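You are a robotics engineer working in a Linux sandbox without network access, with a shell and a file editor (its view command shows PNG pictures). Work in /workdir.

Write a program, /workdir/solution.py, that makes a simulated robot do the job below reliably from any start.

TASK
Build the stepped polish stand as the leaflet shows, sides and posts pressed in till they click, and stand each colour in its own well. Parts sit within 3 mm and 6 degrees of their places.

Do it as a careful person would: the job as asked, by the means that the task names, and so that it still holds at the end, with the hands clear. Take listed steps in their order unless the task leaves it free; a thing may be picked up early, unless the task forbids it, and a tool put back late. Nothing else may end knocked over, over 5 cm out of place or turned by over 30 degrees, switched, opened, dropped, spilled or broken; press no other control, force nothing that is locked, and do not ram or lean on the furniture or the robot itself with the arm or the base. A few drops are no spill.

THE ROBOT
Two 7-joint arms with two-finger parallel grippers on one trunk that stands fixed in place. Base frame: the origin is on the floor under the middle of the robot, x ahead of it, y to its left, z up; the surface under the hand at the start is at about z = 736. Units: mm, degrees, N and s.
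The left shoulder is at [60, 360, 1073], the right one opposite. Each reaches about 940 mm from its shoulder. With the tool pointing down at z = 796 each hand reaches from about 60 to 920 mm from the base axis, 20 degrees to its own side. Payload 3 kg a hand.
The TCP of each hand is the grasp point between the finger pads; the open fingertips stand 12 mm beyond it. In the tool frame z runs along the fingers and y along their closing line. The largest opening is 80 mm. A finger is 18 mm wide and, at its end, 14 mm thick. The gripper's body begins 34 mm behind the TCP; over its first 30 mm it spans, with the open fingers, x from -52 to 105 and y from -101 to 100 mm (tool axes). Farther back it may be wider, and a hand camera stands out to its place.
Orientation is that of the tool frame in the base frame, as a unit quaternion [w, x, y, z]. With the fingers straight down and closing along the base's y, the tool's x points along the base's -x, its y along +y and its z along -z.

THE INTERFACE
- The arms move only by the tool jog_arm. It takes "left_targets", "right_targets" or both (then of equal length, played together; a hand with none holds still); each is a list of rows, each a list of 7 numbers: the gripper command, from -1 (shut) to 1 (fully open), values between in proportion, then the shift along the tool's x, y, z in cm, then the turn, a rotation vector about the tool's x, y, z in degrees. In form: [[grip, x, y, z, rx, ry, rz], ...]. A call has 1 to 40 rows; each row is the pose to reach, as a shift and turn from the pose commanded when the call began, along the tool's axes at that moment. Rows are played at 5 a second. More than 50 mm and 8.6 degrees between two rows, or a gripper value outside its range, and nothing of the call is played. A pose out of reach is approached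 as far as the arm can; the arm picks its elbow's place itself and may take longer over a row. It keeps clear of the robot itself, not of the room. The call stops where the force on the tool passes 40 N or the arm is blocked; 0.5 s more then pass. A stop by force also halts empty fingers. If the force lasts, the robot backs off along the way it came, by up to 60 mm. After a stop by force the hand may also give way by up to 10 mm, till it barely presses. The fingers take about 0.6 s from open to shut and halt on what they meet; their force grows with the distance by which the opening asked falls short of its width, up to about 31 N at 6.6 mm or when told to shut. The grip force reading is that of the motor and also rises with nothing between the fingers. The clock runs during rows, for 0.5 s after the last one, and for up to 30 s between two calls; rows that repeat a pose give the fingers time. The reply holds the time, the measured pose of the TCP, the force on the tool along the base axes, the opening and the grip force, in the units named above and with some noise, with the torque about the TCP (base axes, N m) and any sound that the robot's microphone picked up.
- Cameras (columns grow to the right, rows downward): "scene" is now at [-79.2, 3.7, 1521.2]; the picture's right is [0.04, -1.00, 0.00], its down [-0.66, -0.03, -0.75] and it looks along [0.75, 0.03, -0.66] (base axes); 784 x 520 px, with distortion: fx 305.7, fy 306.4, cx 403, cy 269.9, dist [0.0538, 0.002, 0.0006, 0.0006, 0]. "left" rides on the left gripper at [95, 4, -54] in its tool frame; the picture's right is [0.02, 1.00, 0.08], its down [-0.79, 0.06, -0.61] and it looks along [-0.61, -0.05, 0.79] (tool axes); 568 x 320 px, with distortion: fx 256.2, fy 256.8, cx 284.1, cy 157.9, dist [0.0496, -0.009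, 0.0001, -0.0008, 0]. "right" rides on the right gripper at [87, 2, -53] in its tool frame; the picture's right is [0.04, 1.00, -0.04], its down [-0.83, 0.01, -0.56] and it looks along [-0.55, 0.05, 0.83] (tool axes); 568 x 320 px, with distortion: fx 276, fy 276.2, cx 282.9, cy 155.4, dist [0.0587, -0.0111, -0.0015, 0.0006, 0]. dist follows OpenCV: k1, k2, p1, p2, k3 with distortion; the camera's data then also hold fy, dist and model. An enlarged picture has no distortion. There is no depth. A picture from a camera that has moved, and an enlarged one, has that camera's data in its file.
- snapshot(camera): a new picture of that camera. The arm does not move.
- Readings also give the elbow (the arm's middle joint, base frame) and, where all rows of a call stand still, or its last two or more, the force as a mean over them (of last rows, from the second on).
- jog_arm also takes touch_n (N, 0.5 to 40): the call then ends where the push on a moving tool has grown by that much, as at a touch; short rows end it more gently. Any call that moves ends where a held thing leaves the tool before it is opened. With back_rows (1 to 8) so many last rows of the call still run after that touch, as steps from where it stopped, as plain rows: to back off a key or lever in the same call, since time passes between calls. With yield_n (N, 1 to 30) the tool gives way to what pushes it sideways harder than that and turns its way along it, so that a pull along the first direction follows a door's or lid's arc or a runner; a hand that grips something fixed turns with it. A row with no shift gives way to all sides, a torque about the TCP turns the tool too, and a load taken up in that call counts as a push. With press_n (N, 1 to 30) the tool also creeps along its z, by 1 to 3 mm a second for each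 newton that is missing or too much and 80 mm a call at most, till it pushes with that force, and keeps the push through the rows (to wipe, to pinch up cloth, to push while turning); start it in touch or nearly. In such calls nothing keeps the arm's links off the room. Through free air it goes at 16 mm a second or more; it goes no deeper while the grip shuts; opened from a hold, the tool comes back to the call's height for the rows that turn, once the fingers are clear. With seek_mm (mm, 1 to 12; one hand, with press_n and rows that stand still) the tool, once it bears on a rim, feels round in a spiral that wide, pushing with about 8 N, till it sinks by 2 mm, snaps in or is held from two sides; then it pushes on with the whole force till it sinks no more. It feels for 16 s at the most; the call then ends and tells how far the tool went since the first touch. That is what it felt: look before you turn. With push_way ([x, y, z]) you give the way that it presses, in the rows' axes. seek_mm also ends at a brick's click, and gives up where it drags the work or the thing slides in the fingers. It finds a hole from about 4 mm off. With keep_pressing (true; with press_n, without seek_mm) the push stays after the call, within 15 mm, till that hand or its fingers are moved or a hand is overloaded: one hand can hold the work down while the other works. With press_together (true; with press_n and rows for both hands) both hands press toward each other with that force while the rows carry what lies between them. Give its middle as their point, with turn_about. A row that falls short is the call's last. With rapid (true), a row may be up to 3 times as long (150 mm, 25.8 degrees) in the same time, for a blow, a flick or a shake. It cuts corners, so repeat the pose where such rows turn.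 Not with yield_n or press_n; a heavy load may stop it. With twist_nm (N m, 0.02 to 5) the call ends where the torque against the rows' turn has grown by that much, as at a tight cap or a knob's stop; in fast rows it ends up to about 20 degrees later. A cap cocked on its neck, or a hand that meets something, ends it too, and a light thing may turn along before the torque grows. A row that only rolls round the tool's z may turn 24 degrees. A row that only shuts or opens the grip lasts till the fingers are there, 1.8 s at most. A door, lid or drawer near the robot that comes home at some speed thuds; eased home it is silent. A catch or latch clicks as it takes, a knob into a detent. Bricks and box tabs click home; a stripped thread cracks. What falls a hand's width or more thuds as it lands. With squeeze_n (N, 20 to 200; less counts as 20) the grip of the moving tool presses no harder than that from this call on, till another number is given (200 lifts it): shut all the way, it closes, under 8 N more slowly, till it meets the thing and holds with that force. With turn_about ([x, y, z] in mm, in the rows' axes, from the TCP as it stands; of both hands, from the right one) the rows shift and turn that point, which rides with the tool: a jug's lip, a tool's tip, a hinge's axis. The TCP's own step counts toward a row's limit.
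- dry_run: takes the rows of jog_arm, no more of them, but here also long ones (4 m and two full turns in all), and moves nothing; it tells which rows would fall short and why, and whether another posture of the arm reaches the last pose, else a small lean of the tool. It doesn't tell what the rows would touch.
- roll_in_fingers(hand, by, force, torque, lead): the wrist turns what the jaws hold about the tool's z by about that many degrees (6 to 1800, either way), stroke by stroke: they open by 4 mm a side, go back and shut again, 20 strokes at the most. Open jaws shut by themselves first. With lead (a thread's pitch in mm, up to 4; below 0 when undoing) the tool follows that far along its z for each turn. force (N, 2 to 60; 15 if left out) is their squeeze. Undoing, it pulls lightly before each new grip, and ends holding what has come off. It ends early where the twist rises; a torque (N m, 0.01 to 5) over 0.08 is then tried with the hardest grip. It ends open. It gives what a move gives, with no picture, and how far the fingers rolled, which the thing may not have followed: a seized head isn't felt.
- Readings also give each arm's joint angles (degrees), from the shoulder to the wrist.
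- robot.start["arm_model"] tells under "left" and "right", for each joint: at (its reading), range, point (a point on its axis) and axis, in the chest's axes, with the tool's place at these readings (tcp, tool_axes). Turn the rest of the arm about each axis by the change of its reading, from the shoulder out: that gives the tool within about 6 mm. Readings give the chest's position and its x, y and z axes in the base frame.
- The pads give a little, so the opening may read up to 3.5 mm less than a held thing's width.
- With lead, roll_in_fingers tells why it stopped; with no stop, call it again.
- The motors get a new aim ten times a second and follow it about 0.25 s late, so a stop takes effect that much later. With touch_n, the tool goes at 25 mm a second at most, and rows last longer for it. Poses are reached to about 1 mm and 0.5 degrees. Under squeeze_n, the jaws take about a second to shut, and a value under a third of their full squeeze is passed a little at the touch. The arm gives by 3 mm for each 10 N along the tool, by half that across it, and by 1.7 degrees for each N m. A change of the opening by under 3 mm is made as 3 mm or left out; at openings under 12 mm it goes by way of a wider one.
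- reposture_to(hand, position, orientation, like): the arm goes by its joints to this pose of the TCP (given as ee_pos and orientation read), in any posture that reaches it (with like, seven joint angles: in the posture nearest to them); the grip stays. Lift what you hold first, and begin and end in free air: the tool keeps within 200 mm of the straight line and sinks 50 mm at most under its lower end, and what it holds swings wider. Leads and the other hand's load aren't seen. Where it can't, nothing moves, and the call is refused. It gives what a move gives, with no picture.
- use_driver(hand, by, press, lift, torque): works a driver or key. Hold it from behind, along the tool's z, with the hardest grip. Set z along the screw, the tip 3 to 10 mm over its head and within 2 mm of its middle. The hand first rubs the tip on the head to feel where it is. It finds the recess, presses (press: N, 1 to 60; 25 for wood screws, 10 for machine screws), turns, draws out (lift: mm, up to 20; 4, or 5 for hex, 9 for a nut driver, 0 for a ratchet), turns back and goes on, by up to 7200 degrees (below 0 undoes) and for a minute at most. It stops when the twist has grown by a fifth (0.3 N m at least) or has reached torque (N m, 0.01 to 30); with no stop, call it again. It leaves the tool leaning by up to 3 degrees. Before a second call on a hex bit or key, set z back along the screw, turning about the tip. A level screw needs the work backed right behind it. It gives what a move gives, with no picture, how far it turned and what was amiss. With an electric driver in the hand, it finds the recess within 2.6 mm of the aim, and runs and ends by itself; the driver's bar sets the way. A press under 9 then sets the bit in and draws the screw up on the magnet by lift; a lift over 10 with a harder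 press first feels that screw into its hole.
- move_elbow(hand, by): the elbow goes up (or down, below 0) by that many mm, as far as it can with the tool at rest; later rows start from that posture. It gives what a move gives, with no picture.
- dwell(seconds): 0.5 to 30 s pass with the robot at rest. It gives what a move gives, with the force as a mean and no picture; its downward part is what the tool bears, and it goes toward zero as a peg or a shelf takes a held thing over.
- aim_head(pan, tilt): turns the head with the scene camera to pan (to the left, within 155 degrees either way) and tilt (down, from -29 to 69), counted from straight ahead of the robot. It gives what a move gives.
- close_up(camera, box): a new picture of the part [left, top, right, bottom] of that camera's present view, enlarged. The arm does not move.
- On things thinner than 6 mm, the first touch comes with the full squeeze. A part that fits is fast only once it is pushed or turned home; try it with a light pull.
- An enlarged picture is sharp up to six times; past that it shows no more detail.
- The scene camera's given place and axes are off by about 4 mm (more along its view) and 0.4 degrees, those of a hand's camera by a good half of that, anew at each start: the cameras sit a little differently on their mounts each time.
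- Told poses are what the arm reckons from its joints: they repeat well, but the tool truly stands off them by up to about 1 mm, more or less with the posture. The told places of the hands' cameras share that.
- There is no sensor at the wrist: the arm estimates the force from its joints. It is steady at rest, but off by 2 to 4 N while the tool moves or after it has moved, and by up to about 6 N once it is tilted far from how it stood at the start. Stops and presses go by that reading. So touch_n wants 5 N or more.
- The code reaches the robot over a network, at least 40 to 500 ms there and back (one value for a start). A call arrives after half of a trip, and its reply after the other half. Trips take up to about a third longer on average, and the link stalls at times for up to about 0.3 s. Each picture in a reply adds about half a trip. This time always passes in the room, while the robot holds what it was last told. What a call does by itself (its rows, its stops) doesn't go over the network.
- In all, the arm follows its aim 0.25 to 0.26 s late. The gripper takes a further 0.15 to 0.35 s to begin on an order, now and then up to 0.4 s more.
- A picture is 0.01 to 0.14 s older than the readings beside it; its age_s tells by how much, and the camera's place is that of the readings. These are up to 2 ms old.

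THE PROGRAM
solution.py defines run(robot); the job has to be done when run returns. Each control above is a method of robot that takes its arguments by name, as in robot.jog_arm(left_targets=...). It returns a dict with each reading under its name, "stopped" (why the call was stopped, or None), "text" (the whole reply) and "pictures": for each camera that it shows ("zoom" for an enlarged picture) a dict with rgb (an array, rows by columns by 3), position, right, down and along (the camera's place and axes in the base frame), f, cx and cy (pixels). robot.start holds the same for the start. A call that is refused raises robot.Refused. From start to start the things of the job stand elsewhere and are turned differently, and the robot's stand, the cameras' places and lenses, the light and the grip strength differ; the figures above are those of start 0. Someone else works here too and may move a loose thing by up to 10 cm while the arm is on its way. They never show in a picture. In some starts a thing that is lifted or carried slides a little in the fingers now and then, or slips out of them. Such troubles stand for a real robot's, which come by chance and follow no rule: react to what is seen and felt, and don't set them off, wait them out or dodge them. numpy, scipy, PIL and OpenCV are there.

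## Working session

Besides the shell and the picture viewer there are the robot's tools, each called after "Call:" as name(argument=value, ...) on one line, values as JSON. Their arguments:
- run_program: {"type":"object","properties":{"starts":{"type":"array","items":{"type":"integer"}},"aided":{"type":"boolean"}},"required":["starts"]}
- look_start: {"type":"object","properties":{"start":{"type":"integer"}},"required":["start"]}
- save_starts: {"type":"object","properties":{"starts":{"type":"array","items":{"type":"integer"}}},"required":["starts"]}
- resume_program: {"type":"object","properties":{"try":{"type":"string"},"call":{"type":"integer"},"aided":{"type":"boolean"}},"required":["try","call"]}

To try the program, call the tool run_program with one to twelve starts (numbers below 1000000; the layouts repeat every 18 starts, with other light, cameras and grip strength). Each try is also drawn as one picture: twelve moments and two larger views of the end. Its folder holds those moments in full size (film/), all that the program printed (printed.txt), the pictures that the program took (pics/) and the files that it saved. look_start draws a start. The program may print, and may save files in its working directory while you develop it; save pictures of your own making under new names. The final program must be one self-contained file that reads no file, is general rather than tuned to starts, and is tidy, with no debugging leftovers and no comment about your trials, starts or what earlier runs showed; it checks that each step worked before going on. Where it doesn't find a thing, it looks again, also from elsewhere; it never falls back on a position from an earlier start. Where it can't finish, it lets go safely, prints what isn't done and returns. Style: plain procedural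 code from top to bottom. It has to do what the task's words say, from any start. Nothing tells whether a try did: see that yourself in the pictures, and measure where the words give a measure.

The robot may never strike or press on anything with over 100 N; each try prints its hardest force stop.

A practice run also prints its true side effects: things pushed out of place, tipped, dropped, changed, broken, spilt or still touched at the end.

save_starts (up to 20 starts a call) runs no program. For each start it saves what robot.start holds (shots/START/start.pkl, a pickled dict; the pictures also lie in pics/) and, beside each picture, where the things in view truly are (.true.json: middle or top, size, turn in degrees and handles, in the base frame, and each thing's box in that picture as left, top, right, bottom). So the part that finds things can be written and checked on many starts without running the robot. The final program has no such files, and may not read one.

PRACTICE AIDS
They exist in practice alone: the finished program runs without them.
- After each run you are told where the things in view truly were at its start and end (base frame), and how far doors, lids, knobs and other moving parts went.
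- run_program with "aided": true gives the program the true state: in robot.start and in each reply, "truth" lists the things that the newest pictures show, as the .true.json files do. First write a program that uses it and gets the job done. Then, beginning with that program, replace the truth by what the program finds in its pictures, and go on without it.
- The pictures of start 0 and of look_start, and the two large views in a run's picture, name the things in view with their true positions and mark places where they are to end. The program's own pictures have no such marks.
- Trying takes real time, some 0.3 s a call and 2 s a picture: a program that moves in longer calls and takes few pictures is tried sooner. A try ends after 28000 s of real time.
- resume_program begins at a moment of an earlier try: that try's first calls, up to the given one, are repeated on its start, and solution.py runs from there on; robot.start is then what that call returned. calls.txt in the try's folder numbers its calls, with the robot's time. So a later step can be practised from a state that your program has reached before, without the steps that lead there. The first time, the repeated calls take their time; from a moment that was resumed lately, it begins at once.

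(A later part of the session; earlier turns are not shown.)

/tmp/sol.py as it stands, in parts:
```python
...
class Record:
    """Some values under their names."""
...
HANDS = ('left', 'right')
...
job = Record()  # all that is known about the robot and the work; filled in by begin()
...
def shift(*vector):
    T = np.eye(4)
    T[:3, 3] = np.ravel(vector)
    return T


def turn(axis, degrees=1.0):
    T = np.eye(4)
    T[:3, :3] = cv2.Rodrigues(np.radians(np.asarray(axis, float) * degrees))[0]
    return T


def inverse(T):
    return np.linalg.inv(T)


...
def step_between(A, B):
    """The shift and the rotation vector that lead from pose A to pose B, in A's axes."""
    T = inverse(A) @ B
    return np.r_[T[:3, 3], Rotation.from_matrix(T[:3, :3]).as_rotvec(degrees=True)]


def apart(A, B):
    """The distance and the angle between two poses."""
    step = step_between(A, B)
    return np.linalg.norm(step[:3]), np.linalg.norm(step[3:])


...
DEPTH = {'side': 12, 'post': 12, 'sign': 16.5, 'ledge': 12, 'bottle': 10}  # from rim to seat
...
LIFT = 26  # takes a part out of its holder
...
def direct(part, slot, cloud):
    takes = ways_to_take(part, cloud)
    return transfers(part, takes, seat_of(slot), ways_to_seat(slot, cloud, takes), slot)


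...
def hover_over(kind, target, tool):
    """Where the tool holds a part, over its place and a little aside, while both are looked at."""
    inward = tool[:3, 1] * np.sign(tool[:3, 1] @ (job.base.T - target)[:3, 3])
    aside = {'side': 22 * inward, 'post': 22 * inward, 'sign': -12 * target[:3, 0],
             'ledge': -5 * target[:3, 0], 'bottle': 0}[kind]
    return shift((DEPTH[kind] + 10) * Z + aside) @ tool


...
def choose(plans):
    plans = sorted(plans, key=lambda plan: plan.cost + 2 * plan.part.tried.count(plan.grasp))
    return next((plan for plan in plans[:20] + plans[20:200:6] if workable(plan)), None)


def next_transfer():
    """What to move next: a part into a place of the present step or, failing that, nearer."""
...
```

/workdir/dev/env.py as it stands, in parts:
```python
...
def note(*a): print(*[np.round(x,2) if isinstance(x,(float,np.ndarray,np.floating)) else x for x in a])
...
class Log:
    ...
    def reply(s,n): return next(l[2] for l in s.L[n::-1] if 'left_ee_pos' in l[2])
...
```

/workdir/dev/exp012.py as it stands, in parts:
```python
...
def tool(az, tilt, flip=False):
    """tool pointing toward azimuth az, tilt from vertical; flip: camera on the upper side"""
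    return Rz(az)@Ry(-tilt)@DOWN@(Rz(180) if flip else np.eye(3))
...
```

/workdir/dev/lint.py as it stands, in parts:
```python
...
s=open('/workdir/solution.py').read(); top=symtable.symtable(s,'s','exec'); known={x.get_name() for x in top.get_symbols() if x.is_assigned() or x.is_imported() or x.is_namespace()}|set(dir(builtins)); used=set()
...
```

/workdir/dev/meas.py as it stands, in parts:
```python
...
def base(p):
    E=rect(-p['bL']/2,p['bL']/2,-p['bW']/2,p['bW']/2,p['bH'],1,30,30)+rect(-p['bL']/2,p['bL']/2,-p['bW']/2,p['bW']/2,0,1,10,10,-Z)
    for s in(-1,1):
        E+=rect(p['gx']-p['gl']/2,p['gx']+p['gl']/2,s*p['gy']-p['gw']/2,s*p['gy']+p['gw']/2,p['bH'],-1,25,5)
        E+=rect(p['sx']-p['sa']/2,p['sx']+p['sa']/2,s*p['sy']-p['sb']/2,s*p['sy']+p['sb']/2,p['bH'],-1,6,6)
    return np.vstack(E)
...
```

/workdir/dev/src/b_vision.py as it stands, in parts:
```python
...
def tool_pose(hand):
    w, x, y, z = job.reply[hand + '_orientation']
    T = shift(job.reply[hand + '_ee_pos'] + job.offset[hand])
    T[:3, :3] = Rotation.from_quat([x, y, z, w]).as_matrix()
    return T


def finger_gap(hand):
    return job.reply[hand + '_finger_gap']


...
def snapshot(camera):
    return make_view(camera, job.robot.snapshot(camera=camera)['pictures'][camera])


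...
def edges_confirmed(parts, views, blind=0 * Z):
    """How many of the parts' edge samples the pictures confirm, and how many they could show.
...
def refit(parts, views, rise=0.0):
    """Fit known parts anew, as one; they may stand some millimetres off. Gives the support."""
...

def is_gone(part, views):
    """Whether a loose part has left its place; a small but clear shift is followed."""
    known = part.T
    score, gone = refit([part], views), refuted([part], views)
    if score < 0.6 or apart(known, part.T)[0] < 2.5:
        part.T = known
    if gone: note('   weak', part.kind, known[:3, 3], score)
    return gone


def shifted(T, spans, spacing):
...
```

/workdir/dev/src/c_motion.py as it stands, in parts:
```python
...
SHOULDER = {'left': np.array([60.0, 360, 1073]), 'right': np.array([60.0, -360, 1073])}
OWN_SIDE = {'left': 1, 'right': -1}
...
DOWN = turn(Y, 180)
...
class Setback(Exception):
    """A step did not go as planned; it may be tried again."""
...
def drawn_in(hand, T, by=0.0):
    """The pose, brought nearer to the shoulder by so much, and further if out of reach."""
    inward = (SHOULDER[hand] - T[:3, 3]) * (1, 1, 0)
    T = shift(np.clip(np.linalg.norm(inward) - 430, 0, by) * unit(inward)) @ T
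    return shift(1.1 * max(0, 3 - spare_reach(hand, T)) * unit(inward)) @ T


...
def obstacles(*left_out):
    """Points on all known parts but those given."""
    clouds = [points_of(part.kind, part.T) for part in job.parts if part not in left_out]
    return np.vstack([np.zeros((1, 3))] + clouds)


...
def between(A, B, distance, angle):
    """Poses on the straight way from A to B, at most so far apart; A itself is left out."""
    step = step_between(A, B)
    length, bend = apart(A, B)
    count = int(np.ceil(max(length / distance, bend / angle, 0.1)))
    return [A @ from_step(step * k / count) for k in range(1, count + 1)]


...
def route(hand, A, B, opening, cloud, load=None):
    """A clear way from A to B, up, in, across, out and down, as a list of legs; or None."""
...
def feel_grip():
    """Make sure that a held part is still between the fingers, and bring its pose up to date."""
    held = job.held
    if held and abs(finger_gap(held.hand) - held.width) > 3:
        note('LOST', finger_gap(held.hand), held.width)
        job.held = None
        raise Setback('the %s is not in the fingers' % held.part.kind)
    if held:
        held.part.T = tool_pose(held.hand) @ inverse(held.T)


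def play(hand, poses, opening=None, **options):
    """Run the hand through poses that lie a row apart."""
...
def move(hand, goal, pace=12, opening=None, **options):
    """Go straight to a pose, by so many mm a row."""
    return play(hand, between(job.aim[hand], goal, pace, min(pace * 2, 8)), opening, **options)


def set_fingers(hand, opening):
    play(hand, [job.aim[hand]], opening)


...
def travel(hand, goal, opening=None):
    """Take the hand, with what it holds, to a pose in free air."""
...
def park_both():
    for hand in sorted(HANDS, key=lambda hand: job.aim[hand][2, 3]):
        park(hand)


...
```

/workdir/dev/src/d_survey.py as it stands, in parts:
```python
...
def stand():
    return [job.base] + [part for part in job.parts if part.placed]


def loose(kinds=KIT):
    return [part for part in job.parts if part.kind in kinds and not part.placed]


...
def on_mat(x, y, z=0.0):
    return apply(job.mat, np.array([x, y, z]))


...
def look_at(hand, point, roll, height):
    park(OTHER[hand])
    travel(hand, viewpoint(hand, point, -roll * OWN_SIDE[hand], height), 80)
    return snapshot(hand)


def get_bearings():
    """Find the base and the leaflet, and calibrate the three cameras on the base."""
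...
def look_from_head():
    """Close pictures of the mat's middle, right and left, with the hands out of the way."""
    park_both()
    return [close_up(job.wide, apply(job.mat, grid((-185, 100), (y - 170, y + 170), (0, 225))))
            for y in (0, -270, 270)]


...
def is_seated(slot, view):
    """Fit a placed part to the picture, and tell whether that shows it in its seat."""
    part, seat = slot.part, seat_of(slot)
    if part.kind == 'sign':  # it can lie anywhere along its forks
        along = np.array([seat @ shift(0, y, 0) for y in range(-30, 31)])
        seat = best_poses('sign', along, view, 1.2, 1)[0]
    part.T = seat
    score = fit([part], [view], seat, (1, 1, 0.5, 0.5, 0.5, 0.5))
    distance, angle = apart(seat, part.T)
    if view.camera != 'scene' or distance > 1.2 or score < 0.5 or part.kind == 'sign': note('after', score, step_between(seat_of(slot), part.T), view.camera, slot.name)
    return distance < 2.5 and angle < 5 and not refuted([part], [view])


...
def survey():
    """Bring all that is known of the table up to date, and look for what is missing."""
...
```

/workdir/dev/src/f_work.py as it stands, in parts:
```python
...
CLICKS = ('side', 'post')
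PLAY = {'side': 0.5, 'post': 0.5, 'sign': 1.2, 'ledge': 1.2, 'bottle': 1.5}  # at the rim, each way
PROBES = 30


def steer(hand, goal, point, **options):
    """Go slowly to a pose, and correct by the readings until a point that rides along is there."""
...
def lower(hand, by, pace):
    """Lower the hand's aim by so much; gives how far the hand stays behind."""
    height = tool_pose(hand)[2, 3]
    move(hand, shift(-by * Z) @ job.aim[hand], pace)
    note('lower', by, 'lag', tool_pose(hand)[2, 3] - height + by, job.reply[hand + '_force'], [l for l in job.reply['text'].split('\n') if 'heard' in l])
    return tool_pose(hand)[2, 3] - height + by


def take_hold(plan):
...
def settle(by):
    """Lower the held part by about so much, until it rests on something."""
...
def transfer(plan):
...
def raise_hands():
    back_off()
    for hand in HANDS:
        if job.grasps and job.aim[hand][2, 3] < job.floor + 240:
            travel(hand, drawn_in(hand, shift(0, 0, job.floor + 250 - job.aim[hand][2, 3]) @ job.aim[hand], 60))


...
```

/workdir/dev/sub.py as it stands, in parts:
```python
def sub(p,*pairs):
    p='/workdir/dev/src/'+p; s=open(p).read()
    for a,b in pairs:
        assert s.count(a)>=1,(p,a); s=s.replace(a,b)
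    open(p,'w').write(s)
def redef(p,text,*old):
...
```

View /tmp/m.png

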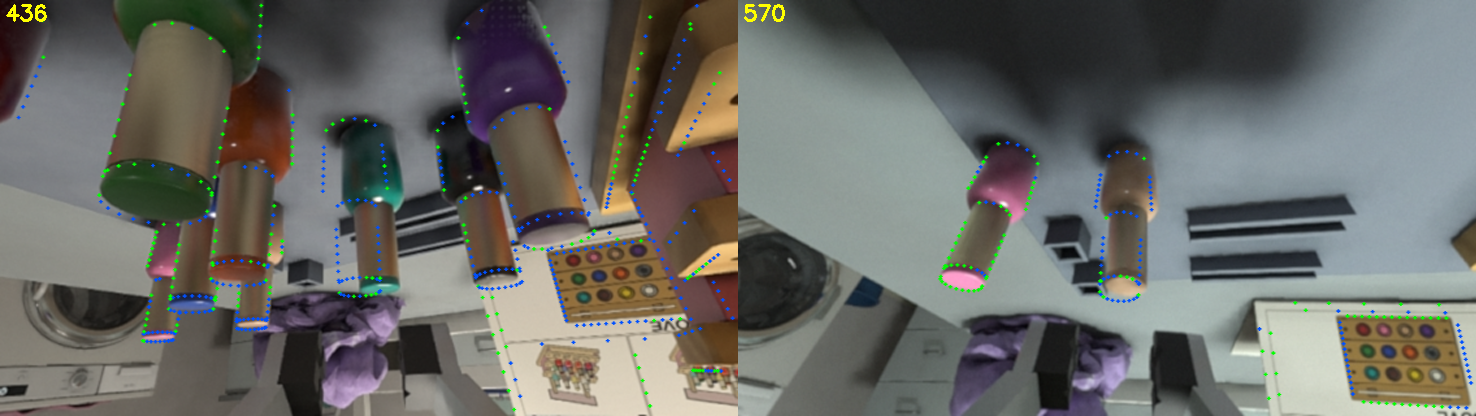

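```bash
cd /workdir/dev && cat > e1.py <<'E'
from sub import *
redef('b_vision.py','''
def refuted(parts, views, share=0.5):
    """Whether clearly less than that share of the parts' visible edges is in the pictures."""
    hits, shown = edges_confirmed(parts, views)
    return hits + 4 < share * shown
''')
redef('b_vision.py','''
def is_gone(part, views):
    """Whether a loose part has left its place; the head's camera follows a small, clear shift."""
    known = part.T
    score, gone = refit([part], views), refuted([part], views)
    if views[0].camera in HANDS or score < 0.7 or apart(known, part.T)[0] < 2.5:
        part.T = known
    if gone or part.T is not known: note('   weak' if gone else '   follow', part.kind, known[:3, 3], score, (part.T - known)[:3, 3])
    return gone
''')
redef('c_motion.py','''
def winding(hand):
    """How far the arm is twisted about itself."""
    return max(map(abs, job.reply[hand + '_joint angles'][0:5:2]))


def park(hand):
    """Take the hand out of the other one's way and the head camera's view, and unwind the arm."""
    goal = shift(SHOULDER[hand]) @ turn(Z, job.pan + 10 * OWN_SIDE[hand]) @ shift(490, 0, -10) @ DOWN
    if apart(job.aim[hand], goal)[0] < 8:
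        return
    raised = drawn_in(hand, shift((goal - job.aim[hand])[2, 3] * Z) @ job.aim[hand], 100)
    wound_up = winding(hand) > 100
    travel(hand, raised if wound_up else goal)
    if wound_up or winding(hand) > 55:
        x, y, z, w = Rotation.from_matrix(goal[:3, :3]).as_quat().tolist()
        job.reply = job.robot.reposture_to(hand=hand, position=goal[:3, 3].tolist(),
                                           orientation=[w, x, y, z], like=[0, 0, 0, 130, 0, 55, 0])
        note('REPOSTURE', wound_up)
        job.aim[hand] = tool_pose(hand)
''')
sub('f_work.py',("""PLAY = {'side': 0.5, 'post': 0.5, 'sign': 1.2, 'ledge': 1.2, 'bottle': 1.5}  # at the rim, each way
PROBES = 30
""","""PROBES = 20
PROBE_SPACING = {'side': (0.3, 0.45, 0), 'post': (0.45, 0.45, 0), 'sign': (0.9, 0, 0),
                 'ledge': (0.9, 0.7, 0), 'bottle': (0.8, 0.8, 0)}
"""))
redef('f_work.py','''
def goes_in(hand, tool, foot):
    """Try the held part in its place, from a pose that has its foot just over the rim.

    A side is tipped so that its front corner goes in first, well inside the groove. That corner
    is drawn to the groove's end before the side is levelled.
    """
    part, entry = job.held.part, tool
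    if part.kind == 'side':
        corner = foot @ shift(-70.3 * job.scale, 0, 0)
        entry = corner @ shift(3, 0, 0) @ turn(Y, -2.5) @ inverse(corner) @ tool
        foot = corner
    steer(hand, entry, foot[:3, 3])
    lag = lower(hand, 5.5, 1)
    if lag < 1.5 and part.kind == 'side':
        overdrawn = shift(-1.7 * foot[:3, 0])
        level = job.aim[hand] @ inverse(entry) @ tool
        move(hand, overdrawn @ shift(-3 * foot[:3, 0]) @ job.aim[hand], 1.5)
        note('slid', job.reply[hand + '_force'], step_between(foot, part.T))
        play(hand, between(job.aim[hand], overdrawn @ level, 1, 0.5) + [level])
        lag = tool_pose(hand)[2, 3] - tool[2, 3] + 5.5
        note('level', lag, job.reply[hand + '_force'], step_between(foot, part.T))
    return lag < 1.5 and lag + lower(hand, 3.5, 1.5) < 2.5


def thread_in(target):
    """Feel the held part past the rim of its place with light touches, and take it to the seat."""
    hand, part, seated = job.held.hand, job.held.part, target @ job.held.T
    rim = depth = DEPTH[part.kind] * job.scale
    move(hand, shift((rim + 6) * Z) @ seated, 6)
    for k in range(PROBES):
        spiral = turn(Z, 137.5 * k)[:3, 0] * PROBE_SPACING[part.kind] * k ** 0.5
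        above = shift(target[:3, :3] @ spiral + (rim + 2) * Z)
        entered = goes_in(hand, above @ seated, above @ target)
        note('probe', k, step_between(target, job.held.part.T))
        if entered:
            note('IN', part.kind, k)
            settle(depth - 7)
            return
        rim = max(depth, part.T[2, 3] - target[2, 3]) if part.kind != 'side' else depth
        lower(hand, job.aim[hand][2, 3] - seated[2, 3] - rim - 5, 3)
    raise Setback('the %s does not go in' % part.kind)
''')
sub('d_survey.py',("not refuted([part], [view])","not refuted([part], [view], 0.65)"))
sub('c_motion.py',("""        job.held = None
        raise""","""        job.held = None
        job.parts.remove(held.part)
        raise"""))
E
python3 e1.py
cat > exp024.py <<'E'
def build():
    raise_hands()
    if job.grasps is None:
        get_bearings()
        survey()
        job.rng = np.random.default_rng(int(job.base.T[0, 3] * 100))
        job.todo = [['bottle', 'post', 'ledge', 'bottle'], ['sign', 'bottle', 'bottle', 'bottle']][int(job.rng.integers(2))]
    while len(stand()) < 3:
        transfer(next_transfer())
    while job.todo:
        kind = job.todo.pop(0)
        slot = job.rng.choice([s for s in job.slots if s.kind == kind][:1 if kind == 'ledge' else None])
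        if slot.on:
            slot = Record(**dict(vars(slot), offset=slot.offset + slot.on.offset, on=None))
        for part in job.rng.permutation(loose([kind])):
            plan = choose(direct(part, slot, obstacles(part)))
            if plan:
                break
        else:
            continue
        hand = plan.grasp.hand
        take_hold(plan)
        move(hand, shift(LIFT * Z) @ job.aim[hand], 5)
        job.way_back = None
        legs = route(hand, job.aim[hand], hover_over(kind, plan.target, plan.target @ plan.put.spin @ job.held.T), finger_gap(hand), obstacles(part), (kind, inverse(job.held.T)))
        poses = [job.aim[hand]]
        for T in sum(legs, []):
            poses += between(poses[-1], T, 32, 8)
        play(hand, poses[1:int(len(poses) * job.rng.uniform(0.2, 0.85))])
        note('DROP', kind, step_between(job.mat, part.T)[:3])
        job.held = None
        job.parts.remove(part)
        set_fingers(hand, 70)
        job.reply = job.robot.dwell(seconds=3)
        look_from_head()
    for hand in HANDS:
        look_at(hand, on_mat(-40, 130 * OWN_SIDE[hand]), 60, 260)
    park_both()
    snapshot('scene')
E
python3 build.py exp024 debug && python3 lint.py
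```

```text
1819 lines
unused set()
```

Call:
run_program(starts=[21,22,26,32], aided=true)

```text
start 21: the program ran to its end; ended at 285 s after 151 calls; force stops 0; side effects: polish sign was dropped, not set down; picture: runs/024_start21/film.png
truly, at the start (base frame, mm): header sign middle [814.0, 322.0, 780.0], turned 93.0 degrees; bottle ledge middle [576.0, 316.0, 760.0], turned 94.0 degrees; white tester bottle middle [707.0, -314.0, 791.0], turned -57.0 degrees; beige tester bottle middle [708.0, -114.0, 791.0], turned -177.0 degrees; pink tester bottle middle [593.0, -327.0, 791.0], turned -27.0 degrees; red tester bottle middle [599.0, -213.0, 791.0], turned 81.0 degrees; bottle ledge middle [646.0, 308.0, 760.0], turned 96.0 degrees; black tester bottle middle [590.0, -277.0, 791.0], turned -72.0 degrees; blue tester bottle middle [582.0, -118.0, 791.0], turned -139.0 degrees; teal tester bottle middle [659.0, -172.0, 791.0], turned -171.0 degrees; orange tester bottle middle [733.0, -261.0, 791.0], turned -164.0 degrees; bottle ledge middle [744.0, 293.0, 760.0], turned 77.0 degrees; purple tester bottle middle [704.0, -210.0, 791.0], turned -113.0 degrees; yellow tester bottle middle [675.0, -273.0, 791.0], turned 51.0 degrees; brown tester bottle middle [660.0, -335.0, 791.0], turned -4.0 degrees; green tester bottle middle [669.0, -131.0, 791.0], turned 178.0 degrees
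truly, at the end (base frame, mm): header sign middle [813.0, 322.0, 780.0], turned 93.0 degrees; bottle ledge middle [576.0, 316.0, 760.0], turned 94.0 degrees; white tester bottle middle [707.0, -314.0, 791.0], turned -57.0 degrees; beige tester bottle middle [708.0, -113.0, 791.0], turned -177.0 degrees; pink tester bottle middle [608.0, -87.0, 767.0], turned -122.0 degrees; red tester bottle middle [599.0, -213.0, 791.0], turned 81.0 degrees; bottle ledge middle [646.0, 308.0, 760.0], turned 96.0 degrees; black tester bottle middle [590.0, -277.0, 791.0], turned -72.0 degrees; blue tester bottle middle [582.0, -118.0, 791.0], turned -139.0 degrees; teal tester bottle middle [659.0, -172.0, 791.0], turned -171.0 degrees; orange tester bottle middle [733.0, -261.0, 791.0], turned -164.0 degrees; bottle ledge middle [744.0, 293.0, 760.0], turned 77.0 degrees; purple tester bottle middle [760.0, -174.0, 767.0], turned -10.0 degrees; yellow tester bottle middle [665.0, -90.0, 791.0], turned 152.0 degrees; brown tester bottle middle [660.0, -335.0, 791.0], turned -4.0 degrees; green tester bottle middle [672.0, -139.0, 791.0], turned -174.0 degrees

start 22: the program ran to its end; ended at 235 s after 101 calls; force stops 0; side effects: none; picture: runs/024_start22/film.png
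truly, at the start (base frame, mm): header sign middle [847.0, 140.0, 771.0], turned 82.0 degrees; bottle ledge middle [621.0, 161.0, 753.0], turned 99.0 degrees; white tester bottle middle [615.0, -267.0, 782.0], turned 154.0 degrees; beige tester bottle middle [664.0, -256.0, 782.0], turned -36.0 degrees; pink tester bottle middle [578.0, -243.0, 782.0], turned 117.0 degrees; red tester bottle middle [648.0, -457.0, 782.0], turned -60.0 degrees; bottle ledge middle [703.0, 173.0, 753.0], turned 86.0 degrees; green tester bottle middle [547.0, -295.0, 782.0], turned -173.0 degrees; black tester bottle middle [557.0, -351.0, 782.0], turned 178.0 degrees; yellow tester bottle middle [614.0, -411.0, 782.0], turned -50.0 degrees; purple tester bottle middle [543.0, -428.0, 782.0], turned -131.0 degrees; bottle ledge middle [777.0, 165.0, 753.0], turned 79.0 degrees; orange tester bottle middle [654.0, -384.0, 782.0], turned 18.0 degrees; teal tester bottle middle [626.0, -310.0, 782.0], turned -75.0 degrees; brown tester bottle middle [614.0, -365.0, 782.0], turned 119.0 degrees; blue tester bottle middle [678.0, -317.0, 782.0], turned 111.0 degrees
truly, at the end (base frame, mm): header sign middle [590.0, -38.0, 771.0], turned 82.0 degrees; bottle ledge middle [621.0, 161.0, 753.0], turned 99.0 degrees; white tester bottle middle [615.0, -267.0, 782.0], turned 155.0 degrees; beige tester bottle middle [664.0, -256.0, 782.0], turned -36.0 degrees; pink tester bottle middle [578.0, -243.0, 782.0], turned 117.0 degrees; red tester bottle middle [648.0, -457.0, 782.0], turned -60.0 degrees; bottle ledge middle [703.0, 173.0, 753.0], turned 86.0 degrees; green tester bottle middle [547.0, -295.0, 782.0], turned -173.0 degrees; black tester bottle middle [557.0, -351.0, 782.0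], turned 178.0 degrees; yellow tester bottle middle [614.0, -411.0, 782.0], turned -50.0 degrees; purple tester bottle middle [543.0, -428.0, 782.0], turned -131.0 degrees; bottle ledge middle [777.0, 165.0, 753.0], turned 79.0 degrees; orange tester bottle middle [654.0, -384.0, 782.0], turned 18.0 degrees; teal tester bottle middle [626.0, -310.0, 782.0], turned -75.0 degrees; brown tester bottle middle [614.0, -365.0, 782.0], turned 119.0 degrees; blue tester bottle middle [678.0, -317.0, 782.0], turned 111.0 degrees

start 26: the program ran to its end; ended at 276 s after 140 calls; force stops 0; side effects: none; picture: runs/024_start26/film.png
truly, at the start (base frame, mm): header sign middle [585.0, 645.0, 768.0], turned 121.0 degrees; bottle ledge middle [417.0, 528.0, 749.0], turned -59.0 degrees; green tester bottle middle [708.0, 253.0, 778.0], turned 165.0 degrees; beige tester bottle middle [772.0, 149.0, 778.0], turned -25.0 degrees; pink tester bottle middle [786.0, 96.0, 778.0], turned 164.0 degrees; red tester bottle middle [658.0, 163.0, 778.0], turned 25.0 degrees; bottle ledge middle [473.0, 571.0, 749.0], turned 118.0 degrees; blue tester bottle middle [699.0, 45.0, 778.0], turned -51.0 degrees; teal tester bottle middle [602.0, 184.0, 778.0], turned -100.0 degrees; black tester bottle middle [662.0, 96.0, 778.0], turned -167.0 degrees; orange tester bottle middle [741.0, 39.0, 778.0], turned 62.0 degrees; bottle ledge middle [523.0, 620.0, 749.0], turned 127.0 degrees; purple tester bottle middle [623.0, 121.0, 778.0], turned 136.0 degrees; white tester bottle middle [702.0, 108.0, 778.0], turned 176.0 degrees; brown tester bottle middle [639.0, 210.0, 778.0], turned 153.0 degrees; yellow tester bottle middle [745.0, 193.0, 778.0],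 turned 162.0 degrees
truly, at the end (base frame, mm): header sign middle [627.0, 645.0, 745.0], turned 121.0 degrees; bottle ledge middle [417.0, 528.0, 749.0], turned -59.0 degrees; green tester bottle middle [721.0, 244.0, 778.0], turned 149.0 degrees; beige tester bottle middle [772.0, 149.0, 778.0], turned -25.0 degrees; pink tester bottle middle [786.0, 96.0, 778.0], turned 164.0 degrees; red tester bottle middle [589.0, 146.0, 754.0], turned 113.0 degrees; bottle ledge middle [473.0, 571.0, 749.0], turned 118.0 degrees; blue tester bottle middle [699.0, 45.0, 778.0], turned -51.0 degrees; teal tester bottle middle [602.0, 185.0, 778.0], turned -100.0 degrees; black tester bottle middle [662.0, 96.0, 778.0], turned -167.0 degrees; orange tester bottle middle [741.0, 39.0, 778.0], turned 62.0 degrees; bottle ledge middle [523.0, 620.0, 749.0], turned 127.0 degrees; purple tester bottle middle [623.0, 121.0, 778.0], turned 136.0 degrees; white tester bottle middle [711.0, 193.0, 756.0], turned 106.0 degrees; brown tester bottle middle [639.0, 210.0, 778.0], turned 153.0 degrees; yellow tester bottle middle [689.0, 252.0, 756.0], turned 132.0 degrees

start 32: the program ran to its end; ended at 215 s after 104 calls; force stops 0; side effects: none; picture: runs/024_start32/film.png
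truly, at the start (base frame, mm): header sign middle [722.0, 456.0, 771.0], turned 105.0 degrees; bottle ledge middle [521.0, 416.0, 752.0], turned 106.0 degrees; green tester bottle middle [702.0, -163.0, 781.0], turned 177.0 degrees; beige tester bottle middle [733.0, -29.0, 781.0], turned 174.0 degrees; pink tester bottle middle [648.0, 13.0, 781.0], turned 3.0 degrees; red tester bottle middle [605.0, -12.0, 781.0], turned 155.0 degrees; bottle ledge middle [600.0, 400.0, 752.0], turned -84.0 degrees; blue tester bottle middle [685.0, -34.0, 781.0], turned 17.0 degrees; teal tester bottle middle [772.0, -139.0, 781.0], turned -70.0 degrees; black tester bottle middle [659.0, -155.0, 781.0], turned -37.0 degrees; orange tester bottle middle [713.0, 35.0, 781.0], turned 79.0 degrees; bottle ledge middle [669.0, 433.0, 752.0], turned 101.0 degrees; purple tester bottle middle [752.0, -82.0, 781.0], turned 0.0 degrees; white tester bottle middle [680.0, -120.0, 781.0], turned -127.0 degrees; brown tester bottle middle [627.0, -125.0, 781.0], turned -60.0 degrees; yellow tester bottle middle [617.0, -64.0, 781.0], turned 26.0 degrees
truly, at the end (base frame, mm): header sign middle [722.0, 456.0, 771.0], turned 105.0 degrees; bottle ledge middle [521.0, 416.0, 752.0], turned 106.0 degrees; green tester bottle middle [702.0, -163.0, 781.0], turned 177.0 degrees; beige tester bottle middle [733.0, -29.0, 781.0], turned 174.0 degrees; pink tester bottle middle [648.0, 13.0, 781.0], turned 3.0 degrees; red tester bottle middle [605.0, -12.0, 781.0], turned 155.0 degrees; bottle ledge middle [600.0, 400.0, 752.0], turned -84.0 degrees; blue tester bottle middle [685.0, -34.0, 781.0], turned 17.0 degrees; teal tester bottle middle [772.0, -139.0, 781.0], turned -70.0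 degrees; black tester bottle middle [659.0, -155.0, 781.0], turned -37.0 degrees; orange tester bottle middle [713.0, 35.0, 781.0], turned 79.0 degrees; bottle ledge middle [669.0, 432.0, 752.0], turned 101.0 degrees; purple tester bottle middle [752.0, -82.0, 781.0], turned 0.0 degrees; white tester bottle middle [680.0, -120.0, 781.0], turned -127.0 degrees; brown tester bottle middle [627.0, -125.0, 781.0], turned -60.0 degrees; yellow tester bottle middle [617.0, -64.0, 781.0], turned 26.0 degrees
```

```bash
cd /workdir; ls; ls dev | head -100
```

```text
dev
pics
runs
shots
solution.py
start0
brief.py
build.py
cases.py
debug.py
e1.py
env.py
exp007.py
exp012.py
exp017.py
exp021.py
exp024.py
geo.py
jobs
lib0.py
lib1.py
lint.py
meas.py
meas2.py
mkjob.py
mont.py
show.py
src
src_020
src_022
sub.py
t1.py
t10.py
t11.py
t12.py
t13.py
t14.py
t15.py
t16.py
t17.py
t18.py
t18b.py
t19.py
t2.py
t20.py
t21.py
t22.py
t23.py
t24.py
t3.py
t4.py
t5.py
t6.py
t7.py
t8.py
t9.py
```

```bash
cd /workdir/dev; wc -l src/*.py; cat src/a_shapes.py
```

```text
  279 src/a_shapes.py
  482 src/b_vision.py
  252 src/c_motion.py
  207 src/d_survey.py
  231 src/e_plan.py
  299 src/f_work.py
 1750 total
"""Build the stepped polish stand and stand each bottle in the well that the leaflet gives it.

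Every part is found by matching a model of its edges to the pictures. It is looked at again
before it is gripped, once more in the fingers above its place, and after it is let go.
Lengths are in mm and angles in degrees; poses are 4 x 4 matrices in the robot's base frame.
A part's own frame has its origin in the middle of its underside, x towards the back of the
finished stand and y towards its left.
"""
import itertools

import cv2
import numpy as np
from scipy.linalg import block_diag
from scipy.optimize import linear_sum_assignment
from scipy.spatial.transform import Rotation


class Record:
    """Some values under their names."""

    def __init__(self, **values):
        vars(self).update(values)


X, Y, Z = np.eye(3)
HANDS = ('left', 'right')
CAMERAS = ('scene',) + HANDS
job = Record()  # all that is known about the robot and the work; filled in by begin()


# ---------------------------------------------------------------- poses

def shift(*vector):
    T = np.eye(4)
    T[:3, 3] = np.ravel(vector)
    return T


def turn(axis, degrees=1.0):
    T = np.eye(4)
    T[:3, :3] = cv2.Rodrigues(np.radians(np.asarray(axis, float) * degrees))[0]
    return T


def inverse(T):
    return np.linalg.inv(T)


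def apply(T, points):
    return points @ T[:3, :3].T + T[:3, 3]


def from_step(step):
    """The pose for a shift and a rotation vector, six numbers in all."""
    return shift(step[:3]) @ turn(step[3:])


def step_between(A, B):
    """The shift and the rotation vector that lead from pose A to pose B, in A's axes."""
    T = inverse(A) @ B
    return np.r_[T[:3, 3], Rotation.from_matrix(T[:3, :3]).as_rotvec(degrees=True)]


def apart(A, B):
    """The distance and the angle between two poses."""
    step = step_between(A, B)
    return np.linalg.norm(step[:3]), np.linalg.norm(step[3:])


def unit(v):
    return v / np.maximum(np.sqrt((v * v).sum(-1, keepdims=True)), 1e-9)


def bearing(v):
    return np.degrees(np.arctan2(v[1], v[0]))


def wrapped(degrees):
    return (degrees + 180) % 360 - 180


def grid(*axes):
    return np.stack(np.meshgrid(*axes, indexing='ij'), -1).reshape(-1, len(axes)).astype(float)


# ---------------------------------------------------------------- the parts' shapes
# Sizes are those of the kit's design; job.scale is the measured size of the kit on the table.
# An edge sample holds a point, the edge's direction, the normals of the two faces that meet
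# there and, for the outline of a round surface, its radius round that point.

STEPS = ((-47, 26), (0, 56), (47, 86))  # a side's steps: middle and height
BASE_TOP, SEAT_FLOOR = 20, 8
GROOVE_X, GROOVE_Y, SOCKET_X, SOCKET_Y = -14, 100, 74, 70
POST_TOP, FORK_FLOOR = 184, 167.5
LEDGE_TOP, WELL_FLOOR = 14, 4
WELLS_Y = (63, 21, -21, -63)
CAP_TOP = 76


def line(a, b, normal1, normal2, count=None):
    a, b = np.array(a, float), np.array(b, float)
    count = count or int(2 + np.linalg.norm(b - a) ** 0.6)
    points = a + (b - a) * np.linspace(0.08, 0.92, count)[:, None]
    return np.c_[points, np.tile(np.r_[unit(b - a), normal1, normal2, 0], (count, 1))]


def rectangle(x0, x1, y0, y1, z, face=Z, outward=1):
    """The four edges of a level face, or with outward = -1 of a hole in it."""
    return [line((x0, y0, z), (x1, y0, z), face, -outward * Y),
            line((x0, y1, z), (x1, y1, z), face, outward * Y),
            line((x0, y0, z), (x0, y1, z), face, -outward * X),
            line((x1, y0, z), (x1, y1, z), face, outward * X)]


def uprights(x, facing, half, z0, z1):
    return [line((x, s * half, z0), (x, s * half, z1), facing * X, s * Y) for s in (-1, 1)]


def ring(y, z, radius, count, outward=0, upward=1):
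    """A level circle on a surface that faces so much outward and upward."""
    angle = np.arange(count) * 2 * np.pi / count
    out = np.c_[np.cos(angle), np.sin(angle), 0 * angle]
    normal = unit(outward * out + upward * Z)
    return np.c_[(0, y, z) + radius * out, np.cross(Z, out), normal, normal, 0 * angle]


def flanks(x, heights, radii, count):
    """The two outlines of an upright cone."""
    return [np.linspace(*(np.r_[x, 0, z, Z, Z, Z, s * r] for z, r in zip(heights, radii)), count)
            for s in (-1, 1)]


def skin(low, high, spacing):
    """Points on the faces of a box."""
    points = grid(*(np.linspace(a, b, int((b - a) / spacing) + 2) for a, b in zip(low, high)))
    return points[(np.isclose(points, low) | np.isclose(points, high)).any(1)]


def shape(edges, boxes, tint=None, core=(), points=None, spacing=9):
    """Edge samples, boxes that hold the part, and inner points that show its tint."""
    if points is None:
        points = np.vstack([skin(low, high, spacing) for low, high in boxes])
    return Record(edges=np.vstack(edges), boxes=np.array(boxes, float), tint=tint,
                  core=np.array(core, float), points=points)


def base_shape():
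    edges = rectangle(-92, 92, -115, 115, BASE_TOP)
    for s in (-1, 1):
        for x, y, a, b in ((GROOVE_X, s * GROOVE_Y, 71, 5), (SOCKET_X, s * SOCKET_Y, 8.5, 8.5)):
            edges += rectangle(x - a, x + a, y - b, y + b, BASE_TOP, outward=-1)
    return shape(edges, [((-92, -115, 0), (92, 115, BASE_TOP))], 'wood',
                 grid((-80, 0, 80), (-90, -30, 30, 90), [BASE_TOP]))


def side_shape():
    half, below = 4.4, 0
    edges = rectangle(-70.3, 70.3, -half, half, 0, -Z) + uprights(70.3, 1, half, 0, 86)
    edges.append(line((70.3, -half, 86), (70.3, half, 86), Z, X))
    boxes, core = [], []
    for x, top in STEPS:
        edges += rectangle(x - 23.4, x + 23.4, -half, half, top)[:3]
        edges += uprights(x - 23.4, -1, half, below, top) + flanks(x, (top + 2, top + 8), (3, 3), 3)
        boxes += [((x - 23.4, -half, 0), (x + 23.4, half, top)),
                  ((x - 2.6, -2.6, top), (x + 2.6, 2.6, top + 12))]
        core += [(x + dx, 0, top - dz) for dx, dz in ((-17, 6), (17, 6), (0, 16))]
        below = top
    return shape(edges, boxes, 'pink', core + [(62, 0, 50), (35, 0, 45), (62, 0, 25)])


def post_shape():
    half = 7.85
    edges = rectangle(-half, half, -half, half, 0, -Z)
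    for s in (-1, 1):
        edges += uprights(s * half, s, half, 0, POST_TOP)
        edges.append(line((s * half, -half, POST_TOP), (s * half, half, POST_TOP), Z, s * X))
        edges.append(line((s * 4.7, -half, POST_TOP), (s * 4.7, half, POST_TOP), Z, Z))
        y, face = s * half, s * Y
        edges.append(line((-3, y, FORK_FLOOR), (3, y, FORK_FLOOR), face, face))
        edges += [line((x, y, FORK_FLOOR), (x, y, POST_TOP - 3), face, face) for x in (-3, 3)]
    return shape(edges, [((-half, -half, 0), (half, half, POST_TOP))], 'wood',
                 grid([0], [0], np.linspace(178, 35, 12)))


def sign_shape():
    edges = rectangle(-2.5, 2.5, -100, 100, 54) + rectangle(-2.5, 2.5, -100, 100, 0, -Z)
    edges += uprights(-2.5, -1, 100, 0, 54) + uprights(2.5, 1, 100, 0, 54)
    edges.append(line((-2.5, -100, 18.5), (-2.5, 100, 18.5), -X, -X))
    return shape(edges, [((-2.5, -100, 0), (2.5, 100, 54))], 'pink',
                 grid([-2.5], (-92, 92, -72, 72), (8, 13)))


def ledge_shape():
    edges = rectangle(-22, 22, -113, 113, LEDGE_TOP)
    edges += [samples[::3] for samples in rectangle(-22, 22, -113, 113, 0, -Z)]
    edges += [ring(y, LEDGE_TOP, 15.5, 20) for y in WELLS_Y]
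    edges += [ring(y, LEDGE_TOP, 3.65, 10) for y in (-GROOVE_Y, GROOVE_Y)]
    box = (-22, -113, 0), (22, 113, LEDGE_TOP)
    points = np.vstack([skin(*box, 9)] + [ring(y, LEDGE_TOP, 15.5, 20)[:, :3] for y in WELLS_Y])
    for y in WELLS_Y:
        points = points[np.hypot(points[:, 0], points[:, 1] - y) > 15.4]
    return shape(edges, [box], 'wood', grid((-15, 15), (-104, 104, -63, 63, -21, 21), [9]), points)


def bottle_shape():
    edges = [ring(0, CAP_TOP, 8, 20, -1, 0.6), ring(0, 72.5, 8.3, 20, 1, 0.3),
             ring(0, 39.8, 8.9, 16, 1, -0.3), ring(0, 1.2, 13.8, 16, 1, -0.3)]
    edges += flanks(0, (49, 71), (8.9, 8.3), 7) + flanks(0, (6, 30), (14, 14.55), 7)
    profile = ((0, 13.5), (12, 14), (24, 14.3), (35, 14.5), (48, 9), (62, 8.5), (76, 8.3))
    return shape(edges, [((-14.5, -14.5, 0), (14.5, 14.5, 39)), ((-9, -9, 39), (9, 9, 76))],
                 points=np.vstack([ring(0, z, r, 14)[:, :3] for z, r in profile]))


def on_chart(x, y):
    """Where the leaflet's view from above shows the point x, y of the base."""
    return np.stack([0 * x, 0.369 * y - 100.3, 0.369 * x + 44.7], -1)


def leaflet_shape():
    """An A3 board with the frames of the steps and the outline of the view from above."""
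    strokes = [((0, -200, z), (0, 200, z)) for z in (6.5, 94, 180, 267)]
    strokes += [((0, y, 94 if abs(y) == 100 else 6.5), (0, y, 267)) for y in range(-200, 201, 100)]
    board = np.array([(0, 209, 0), (0, -209, 0), (0, -209, 298), (0, 209, 298)])
    chart = on_chart(np.array([-92, -92, 92, 92]), np.array([115, -115, -115, 115]))
    for corners in (board, chart):
        strokes += zip(corners, np.roll(corners, 1, 0))
    return shape([line(a, b, -X, -X, 14) for a, b in strokes], [((0, -210, 0), (3, 210, 298))],
                 spacing=14)


def pads_shape():
    """The pads of the open fingers, in the tool's frame."""
    strokes = np.array([((8.7, 49.3, -4.4), (8.7, 49.2, 8.5)), ((8.7, 42, 9.15), (8.7, 48, 9.15)),
                        ((8.7, 42, -5.65), (8.7, 48, -5.65)), ((-8.7, 42, -5.6), (-8.7, 48, -5.6))])
    edges = [line(a, b, X, X, 8) for a, b in np.concatenate([strokes, strokes * (1, -1, 1)])]
    return shape(edges, [((-9, -54, -6), (9, 54, 12))])


SHAPES = {'base': base_shape(), 'side': side_shape(), 'post': post_shape(), 'sign': sign_shape(),
          'ledge': ledge_shape(), 'bottle': bottle_shape(), 'leaflet': leaflet_shape(),
          'pads': pads_shape()}


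def new_part(kind, T):
    return Record(kind=kind, T=T, placed=False, colour=None, tried=[])


def size_of(kind):
    return 1.0 if kind in ('leaflet', 'pads') else job.scale


def points_of(kind, T):
    return apply(T, SHAPES[kind].points * size_of(kind))


def boxes_of(kind):
    return SHAPES[kind].boxes * size_of(kind)


def gap_to(boxes, points):
    """The least distance from the points to the boxes; below 0 if one lies inside."""
    if not len(points):
        return np.inf
    out = np.maximum(boxes[:, None, 0] - points, points - boxes[:, None, 1])
    return (np.sqrt((np.maximum(out, 0) ** 2).sum(-1)) + np.minimum(out.max(-1), 0)).min()


def hand_boxes(hand, opening):
    """Boxes round the fingers, the gripper, its camera and the last link, in the tool's frame."""
    y, camera = opening / 2, job.mount[hand][:3, 3]
    finger = np.array([((-9, y, -9), (9, y + 14, 12)), ((-10, y + 1, -22), (10, y + 21, -9)),
                       ((-11, y + 1, -36), (11, y + 27, -22))])
    mirrored = np.sort(finger * (1, -1, 1), axis=1)
    body = [((-21, -102, -56), (21, 102, -34)), ((-31, -103, -101), (31, 103, -56)),
            ((-53, -26, -92), (-20, 26, -43)), (camera - (24, 18, 27), camera + (21, 18, 17)),
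            ((30, -10, -104), (90, 10, -60)),
            ((-45, -28, -165), (45, 28, -100)), ((-28, -45, -165), (28, 45, -100)),
            ((0, 0, -165), (72, 72, -122))]
    return np.concatenate([finger, mirrored, body])
```

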